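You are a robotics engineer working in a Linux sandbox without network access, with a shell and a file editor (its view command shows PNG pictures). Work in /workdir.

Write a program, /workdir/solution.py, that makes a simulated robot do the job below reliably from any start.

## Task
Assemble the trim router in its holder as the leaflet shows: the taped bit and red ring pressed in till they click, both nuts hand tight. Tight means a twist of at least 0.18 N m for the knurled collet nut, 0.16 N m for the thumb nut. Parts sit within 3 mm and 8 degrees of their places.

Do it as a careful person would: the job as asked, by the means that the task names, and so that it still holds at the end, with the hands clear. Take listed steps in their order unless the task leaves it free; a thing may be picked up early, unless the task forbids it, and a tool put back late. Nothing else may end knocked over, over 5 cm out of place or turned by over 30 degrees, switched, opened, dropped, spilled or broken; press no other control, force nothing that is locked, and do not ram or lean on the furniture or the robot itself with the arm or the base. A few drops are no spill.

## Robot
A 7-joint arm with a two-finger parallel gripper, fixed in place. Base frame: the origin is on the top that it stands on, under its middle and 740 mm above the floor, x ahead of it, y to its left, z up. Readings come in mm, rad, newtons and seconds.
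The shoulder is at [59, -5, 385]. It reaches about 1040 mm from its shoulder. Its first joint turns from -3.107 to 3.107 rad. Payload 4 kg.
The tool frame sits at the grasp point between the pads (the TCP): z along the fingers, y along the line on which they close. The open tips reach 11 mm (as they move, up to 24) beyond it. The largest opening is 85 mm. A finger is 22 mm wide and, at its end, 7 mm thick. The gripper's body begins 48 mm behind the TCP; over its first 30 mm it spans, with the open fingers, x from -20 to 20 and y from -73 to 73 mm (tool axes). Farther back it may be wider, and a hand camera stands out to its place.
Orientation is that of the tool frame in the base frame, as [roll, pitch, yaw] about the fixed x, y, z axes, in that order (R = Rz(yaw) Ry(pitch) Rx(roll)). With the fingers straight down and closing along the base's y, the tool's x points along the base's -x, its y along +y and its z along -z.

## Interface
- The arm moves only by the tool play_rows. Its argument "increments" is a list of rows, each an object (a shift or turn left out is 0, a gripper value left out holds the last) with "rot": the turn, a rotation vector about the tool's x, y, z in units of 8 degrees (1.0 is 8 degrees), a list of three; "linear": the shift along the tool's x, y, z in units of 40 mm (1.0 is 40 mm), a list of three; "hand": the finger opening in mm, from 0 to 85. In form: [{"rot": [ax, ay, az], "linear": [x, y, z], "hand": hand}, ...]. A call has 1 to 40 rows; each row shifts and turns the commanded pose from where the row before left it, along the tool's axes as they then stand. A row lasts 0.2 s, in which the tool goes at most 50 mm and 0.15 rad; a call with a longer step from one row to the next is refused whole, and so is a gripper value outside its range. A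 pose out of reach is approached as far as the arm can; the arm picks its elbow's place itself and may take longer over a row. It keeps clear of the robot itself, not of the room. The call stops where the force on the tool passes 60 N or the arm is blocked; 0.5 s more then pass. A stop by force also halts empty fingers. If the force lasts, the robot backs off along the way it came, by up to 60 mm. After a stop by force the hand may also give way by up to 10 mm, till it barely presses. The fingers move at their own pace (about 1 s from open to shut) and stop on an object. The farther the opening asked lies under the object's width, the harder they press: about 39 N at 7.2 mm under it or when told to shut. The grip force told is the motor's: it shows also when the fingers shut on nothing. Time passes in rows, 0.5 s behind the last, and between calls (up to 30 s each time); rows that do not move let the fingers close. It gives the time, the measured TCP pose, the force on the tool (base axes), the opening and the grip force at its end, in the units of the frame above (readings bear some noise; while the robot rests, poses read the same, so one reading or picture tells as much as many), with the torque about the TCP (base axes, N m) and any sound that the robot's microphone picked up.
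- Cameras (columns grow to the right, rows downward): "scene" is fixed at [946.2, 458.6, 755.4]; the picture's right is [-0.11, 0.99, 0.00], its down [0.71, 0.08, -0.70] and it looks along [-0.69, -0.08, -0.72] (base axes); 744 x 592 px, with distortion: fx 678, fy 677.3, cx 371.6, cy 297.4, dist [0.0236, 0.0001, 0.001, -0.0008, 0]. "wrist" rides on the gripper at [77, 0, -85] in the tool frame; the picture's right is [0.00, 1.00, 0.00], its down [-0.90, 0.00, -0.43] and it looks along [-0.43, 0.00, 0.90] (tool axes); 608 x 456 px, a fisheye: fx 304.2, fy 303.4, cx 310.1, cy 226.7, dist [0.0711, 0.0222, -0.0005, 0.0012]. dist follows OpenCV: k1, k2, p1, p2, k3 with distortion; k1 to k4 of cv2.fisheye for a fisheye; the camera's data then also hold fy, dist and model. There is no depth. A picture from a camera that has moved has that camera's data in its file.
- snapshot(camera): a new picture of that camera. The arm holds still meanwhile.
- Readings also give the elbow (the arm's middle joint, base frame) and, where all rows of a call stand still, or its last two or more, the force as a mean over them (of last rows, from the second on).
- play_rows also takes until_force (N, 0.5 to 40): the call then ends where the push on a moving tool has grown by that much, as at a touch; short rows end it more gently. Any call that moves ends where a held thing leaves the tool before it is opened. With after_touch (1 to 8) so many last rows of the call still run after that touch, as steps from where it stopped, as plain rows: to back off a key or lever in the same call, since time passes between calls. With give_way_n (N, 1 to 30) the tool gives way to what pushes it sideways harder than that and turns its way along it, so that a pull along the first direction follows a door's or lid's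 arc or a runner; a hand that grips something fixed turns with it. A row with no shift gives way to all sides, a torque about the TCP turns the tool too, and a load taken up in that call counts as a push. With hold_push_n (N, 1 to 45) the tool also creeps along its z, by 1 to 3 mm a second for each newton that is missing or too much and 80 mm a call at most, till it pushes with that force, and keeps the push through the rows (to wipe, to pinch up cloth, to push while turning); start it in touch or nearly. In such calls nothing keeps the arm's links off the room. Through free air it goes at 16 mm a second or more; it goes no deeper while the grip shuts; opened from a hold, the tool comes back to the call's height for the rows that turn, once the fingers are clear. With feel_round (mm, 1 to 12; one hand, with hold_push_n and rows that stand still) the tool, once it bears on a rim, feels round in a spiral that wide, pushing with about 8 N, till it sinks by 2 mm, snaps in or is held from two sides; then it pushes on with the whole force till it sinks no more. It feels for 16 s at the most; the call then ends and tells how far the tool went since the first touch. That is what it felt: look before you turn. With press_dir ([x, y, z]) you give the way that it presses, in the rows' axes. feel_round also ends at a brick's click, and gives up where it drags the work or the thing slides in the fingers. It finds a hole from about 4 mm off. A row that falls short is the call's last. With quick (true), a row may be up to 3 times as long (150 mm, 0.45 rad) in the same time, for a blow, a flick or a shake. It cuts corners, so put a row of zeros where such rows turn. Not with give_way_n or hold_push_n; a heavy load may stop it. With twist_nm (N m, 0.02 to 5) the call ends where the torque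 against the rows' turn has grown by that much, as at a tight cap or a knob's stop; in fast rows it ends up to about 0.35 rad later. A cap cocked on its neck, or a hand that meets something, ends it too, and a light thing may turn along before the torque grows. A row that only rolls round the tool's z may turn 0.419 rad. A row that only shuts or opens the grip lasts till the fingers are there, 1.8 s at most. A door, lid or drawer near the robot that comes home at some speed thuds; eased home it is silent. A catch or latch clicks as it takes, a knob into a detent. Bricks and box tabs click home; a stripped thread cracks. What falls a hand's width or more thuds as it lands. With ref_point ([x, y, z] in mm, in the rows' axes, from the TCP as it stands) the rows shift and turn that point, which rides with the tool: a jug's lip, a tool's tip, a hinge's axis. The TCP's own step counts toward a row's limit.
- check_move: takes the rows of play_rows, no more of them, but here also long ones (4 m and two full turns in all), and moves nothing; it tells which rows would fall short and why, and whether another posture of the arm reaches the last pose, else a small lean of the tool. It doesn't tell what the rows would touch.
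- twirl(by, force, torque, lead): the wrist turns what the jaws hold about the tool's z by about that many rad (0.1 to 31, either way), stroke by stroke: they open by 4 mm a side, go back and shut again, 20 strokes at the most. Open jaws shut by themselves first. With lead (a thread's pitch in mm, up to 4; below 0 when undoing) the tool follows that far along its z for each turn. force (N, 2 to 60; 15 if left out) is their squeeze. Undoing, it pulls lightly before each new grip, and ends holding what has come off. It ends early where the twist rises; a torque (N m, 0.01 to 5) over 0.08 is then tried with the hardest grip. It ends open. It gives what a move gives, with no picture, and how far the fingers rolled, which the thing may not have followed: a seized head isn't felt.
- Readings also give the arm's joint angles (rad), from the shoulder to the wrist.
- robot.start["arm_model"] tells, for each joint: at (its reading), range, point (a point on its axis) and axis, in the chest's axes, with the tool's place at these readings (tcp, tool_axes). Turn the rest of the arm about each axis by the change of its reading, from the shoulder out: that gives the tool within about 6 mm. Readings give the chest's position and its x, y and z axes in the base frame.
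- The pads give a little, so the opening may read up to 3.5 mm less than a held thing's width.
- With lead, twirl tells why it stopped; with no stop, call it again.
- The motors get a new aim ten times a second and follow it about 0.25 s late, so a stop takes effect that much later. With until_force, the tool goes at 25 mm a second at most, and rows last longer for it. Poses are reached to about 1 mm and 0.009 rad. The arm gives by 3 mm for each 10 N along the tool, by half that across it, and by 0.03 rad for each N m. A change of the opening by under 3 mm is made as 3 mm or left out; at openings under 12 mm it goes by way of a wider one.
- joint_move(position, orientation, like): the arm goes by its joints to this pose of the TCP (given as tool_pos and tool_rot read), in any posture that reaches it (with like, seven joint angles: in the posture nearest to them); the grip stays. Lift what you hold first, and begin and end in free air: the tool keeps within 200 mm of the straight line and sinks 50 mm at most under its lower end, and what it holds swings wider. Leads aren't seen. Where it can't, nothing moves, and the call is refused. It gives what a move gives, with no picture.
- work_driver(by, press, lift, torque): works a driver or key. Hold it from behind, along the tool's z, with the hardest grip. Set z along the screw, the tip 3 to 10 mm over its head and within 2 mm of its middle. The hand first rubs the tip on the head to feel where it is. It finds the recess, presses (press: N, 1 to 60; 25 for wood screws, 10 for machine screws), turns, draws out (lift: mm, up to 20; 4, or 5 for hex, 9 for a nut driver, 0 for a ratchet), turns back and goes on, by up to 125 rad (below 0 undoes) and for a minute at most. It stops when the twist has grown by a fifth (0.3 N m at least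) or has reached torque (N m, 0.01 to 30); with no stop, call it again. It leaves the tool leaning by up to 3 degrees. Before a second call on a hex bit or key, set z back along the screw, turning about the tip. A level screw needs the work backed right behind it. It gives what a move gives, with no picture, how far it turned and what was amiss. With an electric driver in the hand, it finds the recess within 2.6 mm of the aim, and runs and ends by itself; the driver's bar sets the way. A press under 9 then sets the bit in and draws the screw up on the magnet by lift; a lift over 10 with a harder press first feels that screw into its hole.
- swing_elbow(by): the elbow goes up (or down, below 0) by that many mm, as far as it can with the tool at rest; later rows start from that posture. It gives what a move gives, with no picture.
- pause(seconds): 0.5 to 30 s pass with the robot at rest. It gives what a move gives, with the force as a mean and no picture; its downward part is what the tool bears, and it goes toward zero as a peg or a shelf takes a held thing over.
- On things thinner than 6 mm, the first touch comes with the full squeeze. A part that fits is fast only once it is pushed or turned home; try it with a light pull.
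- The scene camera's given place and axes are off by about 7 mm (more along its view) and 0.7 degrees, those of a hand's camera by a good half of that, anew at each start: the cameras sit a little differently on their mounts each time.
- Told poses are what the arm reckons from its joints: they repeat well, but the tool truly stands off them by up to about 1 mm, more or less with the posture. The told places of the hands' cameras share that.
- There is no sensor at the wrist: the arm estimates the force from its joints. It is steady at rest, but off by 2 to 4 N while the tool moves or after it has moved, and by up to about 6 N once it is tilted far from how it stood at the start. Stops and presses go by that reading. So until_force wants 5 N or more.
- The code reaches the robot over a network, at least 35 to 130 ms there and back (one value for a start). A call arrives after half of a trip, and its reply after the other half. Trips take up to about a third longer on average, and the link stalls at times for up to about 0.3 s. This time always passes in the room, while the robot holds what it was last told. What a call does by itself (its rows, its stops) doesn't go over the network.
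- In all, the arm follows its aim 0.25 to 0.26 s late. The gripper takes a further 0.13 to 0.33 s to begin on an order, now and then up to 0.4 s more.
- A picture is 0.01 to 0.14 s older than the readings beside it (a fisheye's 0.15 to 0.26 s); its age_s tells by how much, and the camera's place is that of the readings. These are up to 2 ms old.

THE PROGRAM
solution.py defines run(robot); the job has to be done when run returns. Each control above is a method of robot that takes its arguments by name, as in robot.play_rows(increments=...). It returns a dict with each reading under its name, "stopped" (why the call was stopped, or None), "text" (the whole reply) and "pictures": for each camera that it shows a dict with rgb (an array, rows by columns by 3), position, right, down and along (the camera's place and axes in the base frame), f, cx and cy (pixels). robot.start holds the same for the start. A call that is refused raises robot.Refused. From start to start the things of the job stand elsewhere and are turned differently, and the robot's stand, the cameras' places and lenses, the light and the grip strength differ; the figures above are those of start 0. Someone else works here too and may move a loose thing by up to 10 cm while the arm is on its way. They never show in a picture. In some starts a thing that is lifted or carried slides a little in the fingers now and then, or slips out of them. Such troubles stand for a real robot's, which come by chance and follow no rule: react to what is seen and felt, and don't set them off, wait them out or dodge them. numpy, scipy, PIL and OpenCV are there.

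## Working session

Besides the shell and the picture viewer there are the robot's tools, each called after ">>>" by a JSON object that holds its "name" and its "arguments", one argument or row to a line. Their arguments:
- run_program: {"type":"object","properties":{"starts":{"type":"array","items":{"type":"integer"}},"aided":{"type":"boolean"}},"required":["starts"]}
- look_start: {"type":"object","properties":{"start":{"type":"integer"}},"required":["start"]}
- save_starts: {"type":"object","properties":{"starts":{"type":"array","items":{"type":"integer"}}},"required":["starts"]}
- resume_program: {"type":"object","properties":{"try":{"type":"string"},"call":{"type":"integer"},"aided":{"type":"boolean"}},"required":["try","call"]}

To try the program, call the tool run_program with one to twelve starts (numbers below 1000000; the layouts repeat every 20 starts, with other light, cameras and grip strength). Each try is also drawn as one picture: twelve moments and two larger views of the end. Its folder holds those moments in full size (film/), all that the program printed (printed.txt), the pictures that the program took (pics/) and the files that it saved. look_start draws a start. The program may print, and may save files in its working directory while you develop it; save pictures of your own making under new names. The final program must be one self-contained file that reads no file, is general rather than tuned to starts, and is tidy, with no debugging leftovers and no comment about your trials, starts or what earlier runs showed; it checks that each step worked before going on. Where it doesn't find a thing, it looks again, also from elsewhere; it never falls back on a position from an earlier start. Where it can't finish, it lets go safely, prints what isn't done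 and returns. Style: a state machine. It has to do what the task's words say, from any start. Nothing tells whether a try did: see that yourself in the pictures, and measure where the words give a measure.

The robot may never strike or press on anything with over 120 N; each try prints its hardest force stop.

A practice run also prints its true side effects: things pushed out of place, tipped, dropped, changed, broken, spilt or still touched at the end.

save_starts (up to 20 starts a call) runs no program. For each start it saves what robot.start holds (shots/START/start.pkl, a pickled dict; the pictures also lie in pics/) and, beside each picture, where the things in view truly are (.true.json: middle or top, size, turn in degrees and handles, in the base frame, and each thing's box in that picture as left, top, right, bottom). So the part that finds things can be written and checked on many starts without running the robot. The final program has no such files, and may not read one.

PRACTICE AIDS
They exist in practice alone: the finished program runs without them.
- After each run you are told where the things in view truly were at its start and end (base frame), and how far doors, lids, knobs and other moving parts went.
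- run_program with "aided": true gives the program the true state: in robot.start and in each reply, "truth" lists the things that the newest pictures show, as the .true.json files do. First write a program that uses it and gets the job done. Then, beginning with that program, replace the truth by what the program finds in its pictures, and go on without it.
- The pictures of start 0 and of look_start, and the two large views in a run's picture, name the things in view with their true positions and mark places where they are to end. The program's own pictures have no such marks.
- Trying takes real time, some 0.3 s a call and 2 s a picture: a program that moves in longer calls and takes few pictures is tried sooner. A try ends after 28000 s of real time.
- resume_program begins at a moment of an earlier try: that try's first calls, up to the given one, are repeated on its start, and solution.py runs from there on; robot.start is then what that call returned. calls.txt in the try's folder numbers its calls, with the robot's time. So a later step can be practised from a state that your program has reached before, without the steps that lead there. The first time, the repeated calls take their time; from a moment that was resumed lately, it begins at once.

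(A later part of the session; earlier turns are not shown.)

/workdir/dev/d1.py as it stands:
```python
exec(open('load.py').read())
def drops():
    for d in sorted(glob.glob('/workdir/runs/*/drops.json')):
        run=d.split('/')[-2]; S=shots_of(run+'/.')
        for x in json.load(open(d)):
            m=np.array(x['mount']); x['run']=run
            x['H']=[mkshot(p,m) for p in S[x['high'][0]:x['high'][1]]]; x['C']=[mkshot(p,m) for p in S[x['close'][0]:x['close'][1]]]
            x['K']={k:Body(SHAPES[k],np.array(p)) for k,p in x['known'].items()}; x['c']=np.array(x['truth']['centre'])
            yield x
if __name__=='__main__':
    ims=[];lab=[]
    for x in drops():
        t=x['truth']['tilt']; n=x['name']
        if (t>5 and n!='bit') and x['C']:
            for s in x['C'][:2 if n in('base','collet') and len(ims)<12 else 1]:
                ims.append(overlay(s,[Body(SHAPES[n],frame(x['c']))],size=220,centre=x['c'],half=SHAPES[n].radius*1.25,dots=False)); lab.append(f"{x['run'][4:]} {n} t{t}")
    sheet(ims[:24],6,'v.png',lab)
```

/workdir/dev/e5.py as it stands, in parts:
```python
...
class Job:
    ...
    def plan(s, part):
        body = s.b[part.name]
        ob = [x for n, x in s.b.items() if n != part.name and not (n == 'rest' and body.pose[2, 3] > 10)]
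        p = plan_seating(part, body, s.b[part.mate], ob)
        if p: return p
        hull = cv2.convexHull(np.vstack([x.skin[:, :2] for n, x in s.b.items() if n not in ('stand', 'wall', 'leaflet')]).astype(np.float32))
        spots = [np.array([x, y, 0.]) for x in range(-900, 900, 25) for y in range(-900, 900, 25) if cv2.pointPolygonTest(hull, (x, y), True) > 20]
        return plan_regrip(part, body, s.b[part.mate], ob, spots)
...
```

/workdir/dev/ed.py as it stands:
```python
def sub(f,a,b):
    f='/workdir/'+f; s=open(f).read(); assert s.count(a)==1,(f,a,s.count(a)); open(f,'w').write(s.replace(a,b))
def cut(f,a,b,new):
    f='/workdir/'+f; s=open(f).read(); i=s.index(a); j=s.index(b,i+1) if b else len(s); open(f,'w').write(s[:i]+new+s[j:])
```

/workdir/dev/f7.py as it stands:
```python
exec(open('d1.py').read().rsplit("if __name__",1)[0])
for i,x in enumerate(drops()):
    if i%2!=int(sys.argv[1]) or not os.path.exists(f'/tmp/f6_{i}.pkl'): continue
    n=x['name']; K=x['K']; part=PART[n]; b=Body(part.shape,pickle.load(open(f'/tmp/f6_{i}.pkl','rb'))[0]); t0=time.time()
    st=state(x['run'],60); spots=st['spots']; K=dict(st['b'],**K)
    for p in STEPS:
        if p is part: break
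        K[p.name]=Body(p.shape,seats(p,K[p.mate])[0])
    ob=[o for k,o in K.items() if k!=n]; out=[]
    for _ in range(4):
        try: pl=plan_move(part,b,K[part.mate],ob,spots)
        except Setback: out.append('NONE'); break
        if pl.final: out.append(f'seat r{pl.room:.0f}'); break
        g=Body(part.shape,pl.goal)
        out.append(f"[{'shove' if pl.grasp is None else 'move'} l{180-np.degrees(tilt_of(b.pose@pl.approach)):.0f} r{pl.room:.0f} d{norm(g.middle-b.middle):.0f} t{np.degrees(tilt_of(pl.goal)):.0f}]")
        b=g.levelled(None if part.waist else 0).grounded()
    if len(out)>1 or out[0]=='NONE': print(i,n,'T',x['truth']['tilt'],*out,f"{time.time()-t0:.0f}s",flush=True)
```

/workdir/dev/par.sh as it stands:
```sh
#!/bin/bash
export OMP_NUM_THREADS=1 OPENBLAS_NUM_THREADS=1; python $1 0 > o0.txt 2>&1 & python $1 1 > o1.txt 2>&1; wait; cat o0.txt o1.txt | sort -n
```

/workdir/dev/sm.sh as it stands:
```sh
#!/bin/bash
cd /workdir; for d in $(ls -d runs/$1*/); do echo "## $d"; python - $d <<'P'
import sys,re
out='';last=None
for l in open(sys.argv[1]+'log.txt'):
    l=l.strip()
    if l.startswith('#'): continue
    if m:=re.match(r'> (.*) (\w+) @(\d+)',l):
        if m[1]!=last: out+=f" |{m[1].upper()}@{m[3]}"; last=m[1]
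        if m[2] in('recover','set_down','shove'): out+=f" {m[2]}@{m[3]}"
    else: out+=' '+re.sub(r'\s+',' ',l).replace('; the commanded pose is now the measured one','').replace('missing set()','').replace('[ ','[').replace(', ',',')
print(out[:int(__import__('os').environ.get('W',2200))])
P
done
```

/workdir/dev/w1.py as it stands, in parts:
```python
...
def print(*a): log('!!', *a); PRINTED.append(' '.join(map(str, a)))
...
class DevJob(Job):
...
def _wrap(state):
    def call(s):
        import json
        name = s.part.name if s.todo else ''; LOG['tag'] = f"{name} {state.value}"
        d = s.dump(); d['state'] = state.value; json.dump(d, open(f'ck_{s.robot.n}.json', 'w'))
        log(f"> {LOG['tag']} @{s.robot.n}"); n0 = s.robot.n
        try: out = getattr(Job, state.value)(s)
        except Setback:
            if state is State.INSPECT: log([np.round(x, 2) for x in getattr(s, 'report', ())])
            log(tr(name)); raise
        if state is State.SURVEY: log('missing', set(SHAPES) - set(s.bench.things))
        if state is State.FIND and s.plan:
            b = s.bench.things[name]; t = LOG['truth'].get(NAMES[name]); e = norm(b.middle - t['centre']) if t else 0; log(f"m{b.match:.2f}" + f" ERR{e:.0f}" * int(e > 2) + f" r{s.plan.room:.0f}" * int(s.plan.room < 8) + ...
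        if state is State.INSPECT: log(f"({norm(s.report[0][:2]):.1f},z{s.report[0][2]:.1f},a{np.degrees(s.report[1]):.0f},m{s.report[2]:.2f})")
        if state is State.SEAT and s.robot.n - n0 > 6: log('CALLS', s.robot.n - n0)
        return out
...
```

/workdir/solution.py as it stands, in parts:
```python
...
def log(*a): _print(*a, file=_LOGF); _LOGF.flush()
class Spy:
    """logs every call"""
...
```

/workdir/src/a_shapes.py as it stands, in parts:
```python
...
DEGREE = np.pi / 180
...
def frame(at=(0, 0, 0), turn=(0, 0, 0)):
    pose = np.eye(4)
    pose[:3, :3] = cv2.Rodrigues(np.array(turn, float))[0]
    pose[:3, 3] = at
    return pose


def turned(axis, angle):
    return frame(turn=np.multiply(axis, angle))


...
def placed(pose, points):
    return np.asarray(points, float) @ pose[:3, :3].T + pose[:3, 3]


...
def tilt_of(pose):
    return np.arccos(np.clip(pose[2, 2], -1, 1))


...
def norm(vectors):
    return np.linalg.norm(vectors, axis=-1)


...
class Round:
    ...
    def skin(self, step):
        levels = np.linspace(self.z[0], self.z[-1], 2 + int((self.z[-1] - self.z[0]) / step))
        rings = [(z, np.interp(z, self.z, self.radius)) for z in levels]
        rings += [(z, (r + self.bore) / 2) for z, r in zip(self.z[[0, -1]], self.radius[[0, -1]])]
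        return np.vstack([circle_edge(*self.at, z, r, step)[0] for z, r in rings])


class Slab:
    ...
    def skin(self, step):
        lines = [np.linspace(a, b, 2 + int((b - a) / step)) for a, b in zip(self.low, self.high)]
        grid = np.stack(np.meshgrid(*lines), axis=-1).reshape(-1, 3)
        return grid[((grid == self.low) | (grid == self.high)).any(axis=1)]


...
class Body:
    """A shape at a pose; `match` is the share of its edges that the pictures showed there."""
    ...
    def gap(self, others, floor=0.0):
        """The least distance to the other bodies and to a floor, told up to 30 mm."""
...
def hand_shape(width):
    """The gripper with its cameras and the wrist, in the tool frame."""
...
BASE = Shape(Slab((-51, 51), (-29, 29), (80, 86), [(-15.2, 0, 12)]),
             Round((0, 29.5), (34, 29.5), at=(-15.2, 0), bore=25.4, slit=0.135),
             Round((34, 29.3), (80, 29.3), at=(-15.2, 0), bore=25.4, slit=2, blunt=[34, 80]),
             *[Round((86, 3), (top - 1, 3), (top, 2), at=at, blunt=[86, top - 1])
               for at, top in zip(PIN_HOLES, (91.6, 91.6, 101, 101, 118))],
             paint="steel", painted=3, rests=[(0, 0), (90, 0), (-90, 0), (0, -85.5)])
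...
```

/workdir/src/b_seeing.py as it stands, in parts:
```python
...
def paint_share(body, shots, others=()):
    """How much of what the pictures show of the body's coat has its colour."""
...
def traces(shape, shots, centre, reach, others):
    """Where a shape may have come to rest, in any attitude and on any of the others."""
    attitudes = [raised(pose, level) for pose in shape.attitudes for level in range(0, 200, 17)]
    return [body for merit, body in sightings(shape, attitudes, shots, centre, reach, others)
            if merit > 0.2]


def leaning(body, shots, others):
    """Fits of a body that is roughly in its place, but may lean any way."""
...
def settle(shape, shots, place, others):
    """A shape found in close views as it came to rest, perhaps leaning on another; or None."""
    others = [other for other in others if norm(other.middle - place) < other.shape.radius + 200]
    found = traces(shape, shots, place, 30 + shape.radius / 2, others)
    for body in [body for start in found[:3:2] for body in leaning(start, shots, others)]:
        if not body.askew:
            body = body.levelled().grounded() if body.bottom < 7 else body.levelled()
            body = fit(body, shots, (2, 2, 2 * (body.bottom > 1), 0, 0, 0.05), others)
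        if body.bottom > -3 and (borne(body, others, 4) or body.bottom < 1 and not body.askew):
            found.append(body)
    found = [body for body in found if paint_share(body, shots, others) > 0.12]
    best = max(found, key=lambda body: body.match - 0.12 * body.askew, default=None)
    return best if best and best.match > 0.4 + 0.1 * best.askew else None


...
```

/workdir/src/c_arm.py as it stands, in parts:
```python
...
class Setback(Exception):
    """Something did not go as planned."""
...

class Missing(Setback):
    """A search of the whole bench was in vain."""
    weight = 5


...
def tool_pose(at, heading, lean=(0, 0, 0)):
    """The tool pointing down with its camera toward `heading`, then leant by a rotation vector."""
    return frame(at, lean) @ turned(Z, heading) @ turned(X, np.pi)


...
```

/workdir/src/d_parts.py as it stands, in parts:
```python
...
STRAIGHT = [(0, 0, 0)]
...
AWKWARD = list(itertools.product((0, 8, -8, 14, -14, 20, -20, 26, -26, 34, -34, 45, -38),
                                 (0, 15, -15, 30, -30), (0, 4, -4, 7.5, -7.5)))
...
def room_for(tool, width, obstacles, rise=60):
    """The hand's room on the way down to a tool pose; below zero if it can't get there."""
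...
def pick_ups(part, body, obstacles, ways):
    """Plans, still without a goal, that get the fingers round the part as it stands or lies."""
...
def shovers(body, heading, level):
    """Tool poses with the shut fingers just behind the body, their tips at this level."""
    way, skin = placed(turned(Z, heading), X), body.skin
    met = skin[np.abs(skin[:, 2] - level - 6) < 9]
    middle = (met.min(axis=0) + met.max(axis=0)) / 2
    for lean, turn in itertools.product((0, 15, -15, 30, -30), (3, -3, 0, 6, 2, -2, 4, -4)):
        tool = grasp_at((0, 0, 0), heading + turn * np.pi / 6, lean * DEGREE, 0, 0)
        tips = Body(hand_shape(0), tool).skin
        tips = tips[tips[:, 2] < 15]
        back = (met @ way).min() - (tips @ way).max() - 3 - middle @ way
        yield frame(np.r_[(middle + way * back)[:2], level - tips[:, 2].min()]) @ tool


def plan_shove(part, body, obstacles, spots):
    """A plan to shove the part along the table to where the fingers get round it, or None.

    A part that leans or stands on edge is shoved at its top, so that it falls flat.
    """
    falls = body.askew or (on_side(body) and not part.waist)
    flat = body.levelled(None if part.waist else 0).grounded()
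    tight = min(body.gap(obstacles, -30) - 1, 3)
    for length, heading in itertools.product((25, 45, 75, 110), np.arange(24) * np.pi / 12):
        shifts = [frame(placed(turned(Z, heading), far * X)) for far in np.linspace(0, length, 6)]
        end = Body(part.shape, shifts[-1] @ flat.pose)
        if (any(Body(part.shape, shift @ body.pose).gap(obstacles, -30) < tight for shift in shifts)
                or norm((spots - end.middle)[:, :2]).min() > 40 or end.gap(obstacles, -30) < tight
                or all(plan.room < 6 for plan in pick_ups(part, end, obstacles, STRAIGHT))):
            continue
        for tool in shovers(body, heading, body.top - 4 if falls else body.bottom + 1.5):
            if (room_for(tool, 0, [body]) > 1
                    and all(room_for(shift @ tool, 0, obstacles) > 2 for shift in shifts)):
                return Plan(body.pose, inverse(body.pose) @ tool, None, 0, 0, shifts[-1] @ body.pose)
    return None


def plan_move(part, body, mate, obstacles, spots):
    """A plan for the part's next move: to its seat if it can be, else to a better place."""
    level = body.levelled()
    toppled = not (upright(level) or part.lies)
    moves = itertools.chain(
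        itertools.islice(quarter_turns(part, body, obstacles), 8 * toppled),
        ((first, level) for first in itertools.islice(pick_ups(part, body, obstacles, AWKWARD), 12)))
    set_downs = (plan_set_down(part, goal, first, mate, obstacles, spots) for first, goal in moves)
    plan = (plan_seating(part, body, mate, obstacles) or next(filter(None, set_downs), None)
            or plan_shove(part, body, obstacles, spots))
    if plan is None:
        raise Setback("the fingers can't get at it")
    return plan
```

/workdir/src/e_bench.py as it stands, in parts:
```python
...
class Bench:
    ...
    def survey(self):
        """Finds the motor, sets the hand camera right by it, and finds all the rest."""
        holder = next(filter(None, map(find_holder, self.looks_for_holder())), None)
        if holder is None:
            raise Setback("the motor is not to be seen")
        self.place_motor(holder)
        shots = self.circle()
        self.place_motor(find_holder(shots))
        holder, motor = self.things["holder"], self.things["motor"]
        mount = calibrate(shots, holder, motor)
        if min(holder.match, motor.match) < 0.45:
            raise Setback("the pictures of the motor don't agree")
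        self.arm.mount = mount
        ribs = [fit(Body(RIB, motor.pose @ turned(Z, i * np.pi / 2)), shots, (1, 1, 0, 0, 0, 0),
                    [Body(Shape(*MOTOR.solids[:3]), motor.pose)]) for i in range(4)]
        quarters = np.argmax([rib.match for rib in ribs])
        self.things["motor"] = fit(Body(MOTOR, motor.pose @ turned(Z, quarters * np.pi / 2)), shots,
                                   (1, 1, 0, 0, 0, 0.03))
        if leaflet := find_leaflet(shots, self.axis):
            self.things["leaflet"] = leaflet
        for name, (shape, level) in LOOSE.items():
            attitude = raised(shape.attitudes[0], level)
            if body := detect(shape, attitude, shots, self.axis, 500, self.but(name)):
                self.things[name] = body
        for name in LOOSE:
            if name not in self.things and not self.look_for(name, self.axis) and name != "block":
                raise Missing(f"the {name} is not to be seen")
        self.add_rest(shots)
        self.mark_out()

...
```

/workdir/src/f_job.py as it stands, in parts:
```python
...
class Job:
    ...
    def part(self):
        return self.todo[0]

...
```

View /workdir/pics/v.png

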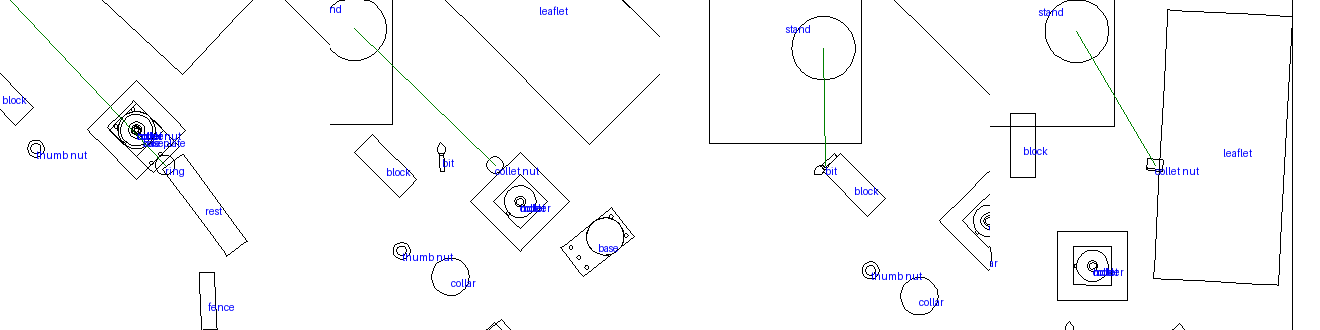

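```bash
cd /workdir/dev; python - <<'E'
from ed import *
D='src/d_parts.py'
cut(D,'''    for lean, turn in itertools.product((0, 15, -15, 30, -30)''','def plan_shove','''    aside = np.cross(Z, way) * min(np.ptp(met @ np.cross(Z, way)) / 4, 6)
    leans = [placed(turned(Z, i * np.pi / 4), X * lean * DEGREE)
             for lean, count in ((0, 1), (14, 8), (28, 8)) for i in range(count)]
    turns = sorted(range(24), key=lambda turn: min(turn % 6, -turn % 6))
    for lean, turn, side in itertools.product(leans, turns, (0, 1, -1)):
        tool = tool_pose((0, 0, 0), heading + turn * np.pi / 12, lean)
        hand = Body(hand_shape(0), tool)
        tips = hand.skin[hand.skin[:, 2] < hand.bottom + 15]
        at = middle + side * aside - (tips.min(axis=0) + tips.max(axis=0)) / 2
        at += way * ((met @ way).min() - ((tips + at) @ way).max() - 3)
        yield frame(np.r_[at[:2], level - hand.bottom]) @ tool


''')
sub(D,'''                or all(plan.room < 6 for plan in pick_ups(part, end, obstacles, STRAIGHT))):''','''                or all(plan.room < 6 for plan in pick_ups(part, end, obstacles, AWKWARD[:75:15]))):''')
sub(D,'''            if (room_for(tool, 0, [body]) > 1
                    and all(room_for(shift @ tool, 0, obstacles) > 2 for shift in shifts)):''','''            if (all(room_for(shift @ tool, 0, obstacles) > 2 for shift in shifts)
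                    and room_for(tool, 0, [body]) > 1):''')
E
cat > f9.py <<'E'
exec(open('d1.py').read().rsplit("if __name__",1)[0])
for i,x in enumerate(drops()):
    if i!=(19,30)[int(sys.argv[1])]: continue
    sh=BASE; others=[b for k,b in x['K'].items() if k!='base']; S=x['C']+x['H'][:1]
    d=lambda b:f"m{b.match:.2f} p{paint_share(b,S,others):.2f} e{norm(b.middle-x['c']):.0f} t{np.degrees(tilt_of(b.pose)):.0f} g{b.gap(others,-30):.0f}"
    L=traces(sh,S,x['c'],30+sh.radius/2,others); print(i,[d(b) for b in L[:6]])
    for st in L[:3:2]: print(i,[d(b) for b in leaning(st,S,others)])
E
./par.sh f9.py; sed -i 's/if i%2!=int(sys.argv\[1\]) or not/if i%2!=int(sys.argv[1]) or i not in (6,10,27) or not/' f7.py; ./par.sh f7.py
```

```text
19 ['m0.17 p0.62 e10 t0 g-15', 'm0.15 p0.56 e11 t0 g1', 'm0.15 p0.59 e11 t0 g-6', 'm0.13 p0.64 e28 t0 g-11', 'm0.12 p0.54 e13 t90 g6', 'm0.11 p0.44 e27 t86 g-2']
19 ['m0.50 p0.63 e1 t28 g-1', 'm0.45 p0.62 e2 t28 g-2', 'm0.50 p0.63 e1 t28 g-1', 'm0.50 p0.63 e1 t28 g-1']
19 ['m0.50 p0.63 e1 t28 g-1', 'm0.50 p0.63 e1 t28 g-1', 'm0.50 p0.63 e1 t28 g-1', 'm0.50 p0.63 e1 t28 g-1']
30 ['m0.17 p0.42 e40 t11 g-3', 'm0.16 p0.53 e44 t10 g6', 'm0.21 p0.55 e31 t14 g8', 'm0.20 p0.45 e28 t33 g-19']
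30 ['m0.17 p0.51 e15 t107 g7', 'm0.23 p0.47 e21 t98 g-9', 'm0.23 p0.46 e21 t95 g-7', 'm0.17 p0.41 e26 t116 g-12']
30 ['m0.19 p0.50 e36 t0 g-0', 'm0.16 p0.47 e22 t90 g16', 'm0.17 p0.43 e27 t90 g7', 'm0.15 p0.48 e15 t90 g10', 'm0.15 p0.38 e26 t0 g4', 'm0.15 p0.47 e8 t0 g-6']
6 ring T 16 NONE 269s
10 collet nut T 180 [shove l14 r0 d75 t180] [move l0 r12 d292 t180] [move l36 r14 d75 t90] [move l36 r12 d90 t0] 176s
27 collet nut T 90 NONE 76s
```

```bash
cd /workdir/dev; python - <<'E'
from ed import *
B='src/b_seeing.py'
sub(B,'''    for body in [body for start in found[:3:2] for body in leaning(start, shots, others)]:
''','''    starts = {round(tilt_of(body.pose)): body for body in reversed(found)}.values()
    for body in [body for start in starts for body in leaning(start, shots, others)]:
''')
sub(B,'best.match > 0.4 + 0.1 * best.askew','best.match > 0.36 + 0.06 * best.askew')
sub('src/c_arm.py','''class Missing(Setback):
    """A search of the whole bench was in vain."""''','''class Impasse(Setback):
    """A long search was in vain; it is not tried as often as other things."""''')
sub('src/e_bench.py','raise Missing','raise Impasse'); sub('src/f_job.py','raise Missing','raise Impasse')
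sub('src/d_parts.py','raise Setback("the fingers can','raise Impasse("the fingers can')
sub('dev/w1.py',"""e = norm(b.middle - t['centre']) if t else 0; log(f"m{b.match:.2f}" """,
"""e = norm(b.middle - t['centre']) if t else 0; tl = np.degrees(tilt_of(b.pose)); log(f"m{b.match:.2f}" + f" t{tl:.0f}/{t and t['tilt']}" * int(bool(t) and (abs(tl - t['tilt']) > 4 or (tl > 4 and name != 'bit'))) + f" z{b.bottom:.0f}" * int(b.bottom > 18) """)
E
cat > inj.py <<'E'

# ---- injected drops (development only)
_rng = np.random.default_rng()
_carry = DevJob.carry; _spy_get = Spy.__getattr__; INJ = {'k': None, 'done': set()}
def _inj_carry(s):
    name = s.part.name
    if name not in INJ['done'] and _rng.random() < P_DROP.get(name, 0.3): INJ['k'] = int(_rng.integers(1, 34))
    INJ['done'].add(name)
    try: return _carry(s)
    finally: INJ['k'] = None
DevJob.carry = _inj_carry
def _inj_get(s, name):
    call = _spy_get(s, name)
    def wrapped_call(**kw):
        rows = kw.get('increments', ())
        if INJ['k'] is None or len(rows) < 5: return call(**kw)
        if INJ['k'] >= len(rows) - 1: INJ['k'] -= len(rows) - 1; return call(**kw)
        k, INJ['k'] = INJ['k'], None
        rows = [dict(r) for r in rows[:k + 2]] + [{}, {}]; rows[k - 1]['hand'] = min(85, s.last['gripper_width'] + 12)
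        o = dict(call(increments=rows)); o['stopped'] = f"INJ z{o['tool_pos'][2]:.0f}"; return o
    return wrapped_call if name == 'play_rows' else call
Spy.__getattr__ = _inj_get
P_DROP = {'base': 0.5, 'sole plate': 0.4}
E
./mk.sh w1.py inj.py; wc -l ../solution.py
```

```text
1979 ../solution.py
```

>>> {"name": "run_program", "arguments": {
  "starts": [4,5,7,8,10,13],
  "aided": true
}}

```text
start 4: the program ran to its end; ended at 1069 s after 423 calls; force stops 1, the hardest at 60 N; side effects: none; picture: runs/024_start4/film.png
truly, at the start (base frame, mm): brass collet middle [659.0, -93.0, 12.0], turned -77.0 degrees; depth collar middle [326.0, -51.0, 7.0], turned 152.0 degrees; trimmer base middle [653.0, 191.0, 59.0], turned 168.0 degrees; sole plate middle [583.0, -15.0, 19.0], turned -3.0 degrees; edge fence middle [795.0, 16.0, 7.0], turned -122.0 degrees; knurled collet nut middle [429.0, 6.0, 9.0], turned 150.0 degrees; taped groove bit middle [463.0, -65.0, 6.0], turned -109.0 degrees; insert ring middle [672.0, -20.0, 19.0], turned -3.0 degrees; thumb nut middle [683.0, 326.0, 8.0], turned 160.0 degrees; leaflet middle [291.0, 343.0, 133.0], turned 11.0 degrees; trimmer motor middle [520.0, 135.0, 84.0], turned 0.0 degrees; shank block middle [330.0, 25.0, 9.0], turned 0.0 degrees
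truly, at the end (base frame, mm): depth collar middle [520.0, 135.0, 88.0], turned -4.0 degrees; trimmer base middle [535.0, 134.0, 154.0], turned -4.0 degrees; sole plate middle [535.0, 133.0, 184.0], turned -4.0 degrees; edge fence middle [573.0, 132.0, 194.0], turned -3.0 degrees; knurled collet nut middle [520.0, 135.0, 161.0], turned 142.0 degrees; taped groove bit middle [520.0, 135.0, 167.0], turned -75.0 degrees; insert ring middle [521.0, 135.0, 184.0], turned 7.0 degrees; thumb nut middle [574.0, 131.0, 209.0], turned 108.0 degrees; trimmer motor middle [520.0, 135.0, 84.0], turned -2.0 degrees; ribbed rest middle [613.0, -17.0, 8.0], turned -3.0 degrees; leaflet middle [291.0, 343.0, 133.0], turned 11.0 degrees; shank block middle [330.0, 25.0, 9.0], turned 0.0 degrees
The router is assembled.

start 5: the program ran to its end; ended at 4139 s after 774 calls; force stops 0; side effects: none; picture: runs/024_start5/film.png
truly, at the start (base frame, mm): brass collet middle [532.0, -401.0, 12.0], turned -141.0 degrees; depth collar middle [282.0, -323.0, 7.0], turned 44.0 degrees; trimmer base middle [624.0, -398.0, 59.0], turned 150.0 degrees; sole plate middle [500.0, -463.0, 19.0], turned -60.0 degrees; edge fence middle [669.0, -273.0, 7.0], turned 70.0 degrees; knurled collet nut middle [426.0, -107.0, 9.0], turned 122.0 degrees; taped groove bit middle [360.0, -218.0, 6.0], turned -162.0 degrees; insert ring middle [544.0, -541.0, 19.0], turned -60.0 degrees; thumb nut middle [392.0, -150.0, 8.0], turned 103.0 degrees; trimmer motor middle [463.0, -272.0, 84.0], turned -45.0 degrees; ribbed rest middle [515.0, -489.0, 8.0], turned -60.0 degrees; shank block middle [251.0, -216.0, 9.0], turned -45.0 degrees; leaflet middle [525.0, 17.0, 133.0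], turned -45.0 degrees
truly, at the end (base frame, mm): depth collar middle [463.0, -272.0, 88.0], turned -45.0 degrees; trimmer base middle [367.0, -437.0, 37.0], turned -94.0 degrees; sole plate middle [500.0, -463.0, 19.0], turned -60.0 degrees; edge fence middle [669.0, -273.0, 7.0], turned 70.0 degrees; knurled collet nut middle [463.0, -272.0, 161.0], turned 74.0 degrees; taped groove bit middle [463.0, -272.0, 167.0], turned 2.0 degrees; insert ring middle [544.0, -541.0, 19.0], turned -60.0 degrees; thumb nut middle [392.0, -150.0, 8.0], turned 103.0 degrees; trimmer motor middle [463.0, -272.0, 84.0], turned -44.0 degrees; ribbed rest middle [515.0, -489.0, 8.0], turned -60.0 degrees; shank block middle [251.0, -216.0, 9.0], turned -45.0 degrees; leaflet middle [525.0, 17.0, 133.0], turned -45.0 degrees
Not done: base, sole plate, ring, fence, thumb nut

start 7: the program ran to its end; ended at 1904 s after 959 calls; force stops 0; side effects: none; picture: runs/024_start7/film.png
truly, at the start (base frame, mm): brass collet middle [289.0, -598.0, 12.0], turned 7.0 degrees; depth collar middle [277.0, -448.0, 7.0], turned 140.0 degrees; trimmer base middle [240.0, -242.0, 59.0], turned -138.0 degrees; sole plate middle [495.0, -555.0, 19.0], turned -36.0 degrees; edge fence middle [632.0, -425.0, 7.0], turned 100.0 degrees; knurled collet nut middle [486.0, -423.0, 9.0], turned -91.0 degrees; taped groove bit middle [168.0, -424.0, 6.0], turned -70.0 degrees; insert ring middle [568.0, -608.0, 19.0], turned -36.0 degrees; thumb nut middle [458.0, -672.0, 8.0], turned 94.0 degrees; trimmer motor middle [357.0, -378.0, 84.0], turned -45.0 degrees; shank block middle [145.0, -322.0, 9.0], turned -45.0 degrees; leaflet middle [325.0, -13.0, 133.0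], turned -43.0 degrees
truly, at the end (base frame, mm): depth collar middle [357.0, -378.0, 88.0], turned -45.0 degrees; trimmer base middle [378.0, -389.0, 182.0], turned -32.0 degrees; sole plate middle [495.0, -555.0, 19.0], turned -36.0 degrees; edge fence middle [632.0, -425.0, 7.0], turned 100.0 degrees; knurled collet nut middle [356.0, -378.0, 161.0], turned -107.0 degrees; taped groove bit middle [356.0, -378.0, 167.0], turned -172.0 degrees; insert ring middle [568.0, -608.0, 19.0], turned -36.0 degrees; thumb nut middle [458.0, -672.0, 8.0], turned 94.0 degrees; trimmer motor middle [356.0, -378.0, 84.0], turned -45.0 degrees; shank block middle [145.0, -322.0, 9.0], turned -45.0 degrees; ribbed rest middle [520.0, -573.0, 8.0], turned -36.0 degrees; leaflet middle [325.0, -13.0, 133.0], turned -43.0 degrees
Not done: base, sole plate, ring, fence, thumb nut

start 8: the program ran to its end; ended at 2217 s after 1035 calls; force stops 0; side effects: none; picture: runs/024_start8/film.png
truly, at the start (base frame, mm): brass collet middle [146.0, -233.0, 12.0], turned -139.0 degrees; depth collar middle [-104.0, -355.0, 7.0], turned 100.0 degrees; trimmer base middle [203.0, -516.0, 59.0], turned 42.0 degrees; sole plate middle [-24.0, -585.0, 19.0], turned -91.0 degrees; edge fence middle [89.0, -661.0, 7.0], turned -141.0 degrees; knurled collet nut middle [26.0, -264.0, 9.0], turned 70.0 degrees; taped groove bit middle [50.0, -480.0, 6.0], turned -84.0 degrees; insert ring middle [-26.0, -675.0, 19.0], turned -91.0 degrees; thumb nut middle [108.0, -548.0, 8.0], turned 123.0 degrees; trimmer motor middle [85.0, -370.0, 84.0], turned -90.0 degrees; ribbed rest middle [-24.0, -615.0, 8.0], turned -91.0 degrees; leaflet middle [294.0, -184.0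, 133.0], turned -93.0 degrees; shank block middle [-25.0, -180.0, 9.0], turned -90.0 degrees
truly, at the end (base frame, mm): depth collar middle [85.0, -370.0, 88.0], turned -90.0 degrees; trimmer base middle [92.0, -391.0, 182.0], turned -81.0 degrees; sole plate middle [-24.0, -585.0, 19.0], turned -91.0 degrees; edge fence middle [89.0, -661.0, 7.0], turned -141.0 degrees; knurled collet nut middle [85.0, -370.0, 161.0], turned 65.0 degrees; taped groove bit middle [85.0, -370.0, 167.0], turned -27.0 degrees; insert ring middle [-26.0, -675.0, 19.0], turned -91.0 degrees; thumb nut middle [108.0, -548.0, 8.0], turned 123.0 degrees; trimmer motor middle [85.0, -370.0, 84.0], turned -90.0 degrees; leaflet middle [294.0, -184.0, 133.0], turned -93.0 degrees; shank block middle [-25.0, -180.0, 9.0], turned -90.0 degrees; ribbed rest middle [-24.0, -615.0, 8.0], turned -91.0 degrees
Not done: base, sole plate, ring, fence, thumb nut

start 10: the program ran to its end; ended at 1951 s after 935 calls; force stops 0; side effects: none; picture: runs/024_start10/film.png
truly, at the start (base frame, mm): brass collet middle [242.0, -261.0, 12.0], turned 177.0 degrees; depth collar middle [242.0, -225.0, 7.0], turned 167.0 degrees; trimmer base middle [608.0, -201.0, 59.0], turned -147.0 degrees; sole plate middle [449.0, -404.0, 19.0], turned -54.0 degrees; edge fence middle [470.0, -577.0, 7.0], turned -178.0 degrees; knurled collet nut middle [531.0, -336.0, 9.0], turned -49.0 degrees; taped groove bit middle [105.0, -321.0, 6.0], turned -161.0 degrees; insert ring middle [502.0, -477.0, 19.0], turned -54.0 degrees; thumb nut middle [198.0, -337.0, 8.0], turned 164.0 degrees; trimmer motor middle [357.0, -308.0, 84.0], turned -45.0 degrees; leaflet middle [344.0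, 0.0, 133.0], turned -44.0 degrees; ribbed rest middle [467.0, -428.0, 8.0], turned -54.0 degrees
truly, at the end (base frame, mm): depth collar middle [357.0, -308.0, 88.0], turned -46.0 degrees; trimmer base middle [378.0, -317.0, 181.0], turned -33.0 degrees; sole plate middle [449.0, -404.0, 19.0], turned -54.0 degrees; edge fence middle [470.0, -577.0, 7.0], turned -178.0 degrees; knurled collet nut middle [356.0, -308.0, 161.0], turned -84.0 degrees; taped groove bit middle [356.0, -308.0, 167.0], turned -138.0 degrees; insert ring middle [502.0, -477.0, 19.0], turned -54.0 degrees; thumb nut middle [198.0, -337.0, 8.0], turned 164.0 degrees; trimmer motor middle [356.0, -308.0, 84.0], turned -45.0 degrees; ribbed rest middle [467.0, -428.0, 8.0], turned -54.0 degrees; shank block middle [145.0, -251.0, 9.0], turned -45.0 degrees; leaflet middle [344.0, 0.0, 133.0], turned -44.0 degrees
Not done: base, sole plate, ring, fence, thumb nut

start 13: the program ran to its end; ended at 1797 s after 778 calls; force stops 0; side effects: none; picture: runs/024_start13/film.png
truly, at the start (base frame, mm): brass collet middle [346.0, -512.0, 12.0], turned -10.0 degrees; depth collar middle [300.0, -264.0, 7.0], turned 3.0 degrees; trimmer base middle [557.0, -488.0, 59.0], turned 123.0 degrees; sole plate middle [375.0, -652.0, 19.0], turned -45.0 degrees; edge fence middle [545.0, -619.0, 7.0], turned -151.0 degrees; knurled collet nut middle [219.0, -533.0, 9.0], turned -47.0 degrees; taped groove bit middle [293.0, -496.0, 6.0], turned -164.0 degrees; insert ring middle [439.0, -715.0, 19.0], turned -45.0 degrees; thumb nut middle [287.0, -387.0, 8.0], turned 11.0 degrees; shank block middle [180.0, -357.0, 9.0], turned -45.0 degrees
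truly, at the end (base frame, mm): depth collar middle [392.0, -414.0, 88.0], turned -47.0 degrees; trimmer base middle [403.0, -424.0, 154.0], turned -45.0 degrees; sole plate middle [403.0, -425.0, 184.0], turned -45.0 degrees; edge fence middle [430.0, -451.0, 194.0], turned 135.0 degrees; knurled collet nut middle [392.0, -414.0, 161.0], turned -36.0 degrees; taped groove bit middle [392.0, -414.0, 167.0], turned 42.0 degrees; insert ring middle [393.0, -414.0, 184.0], turned -1.0 degrees; thumb nut middle [430.0, -452.0, 209.0], turned 0.0 degrees; trimmer motor middle [392.0, -414.0, 84.0], turned -45.0 degrees; ribbed rest middle [396.0, -673.0, 8.0], turned -45.0 degrees; shank block middle [180.0, -357.0, 9.0], turned -45.0 degrees; leaflet middle [344.0, -56.0, 133.0], turned -46.0 degrees
The router is assembled.
```

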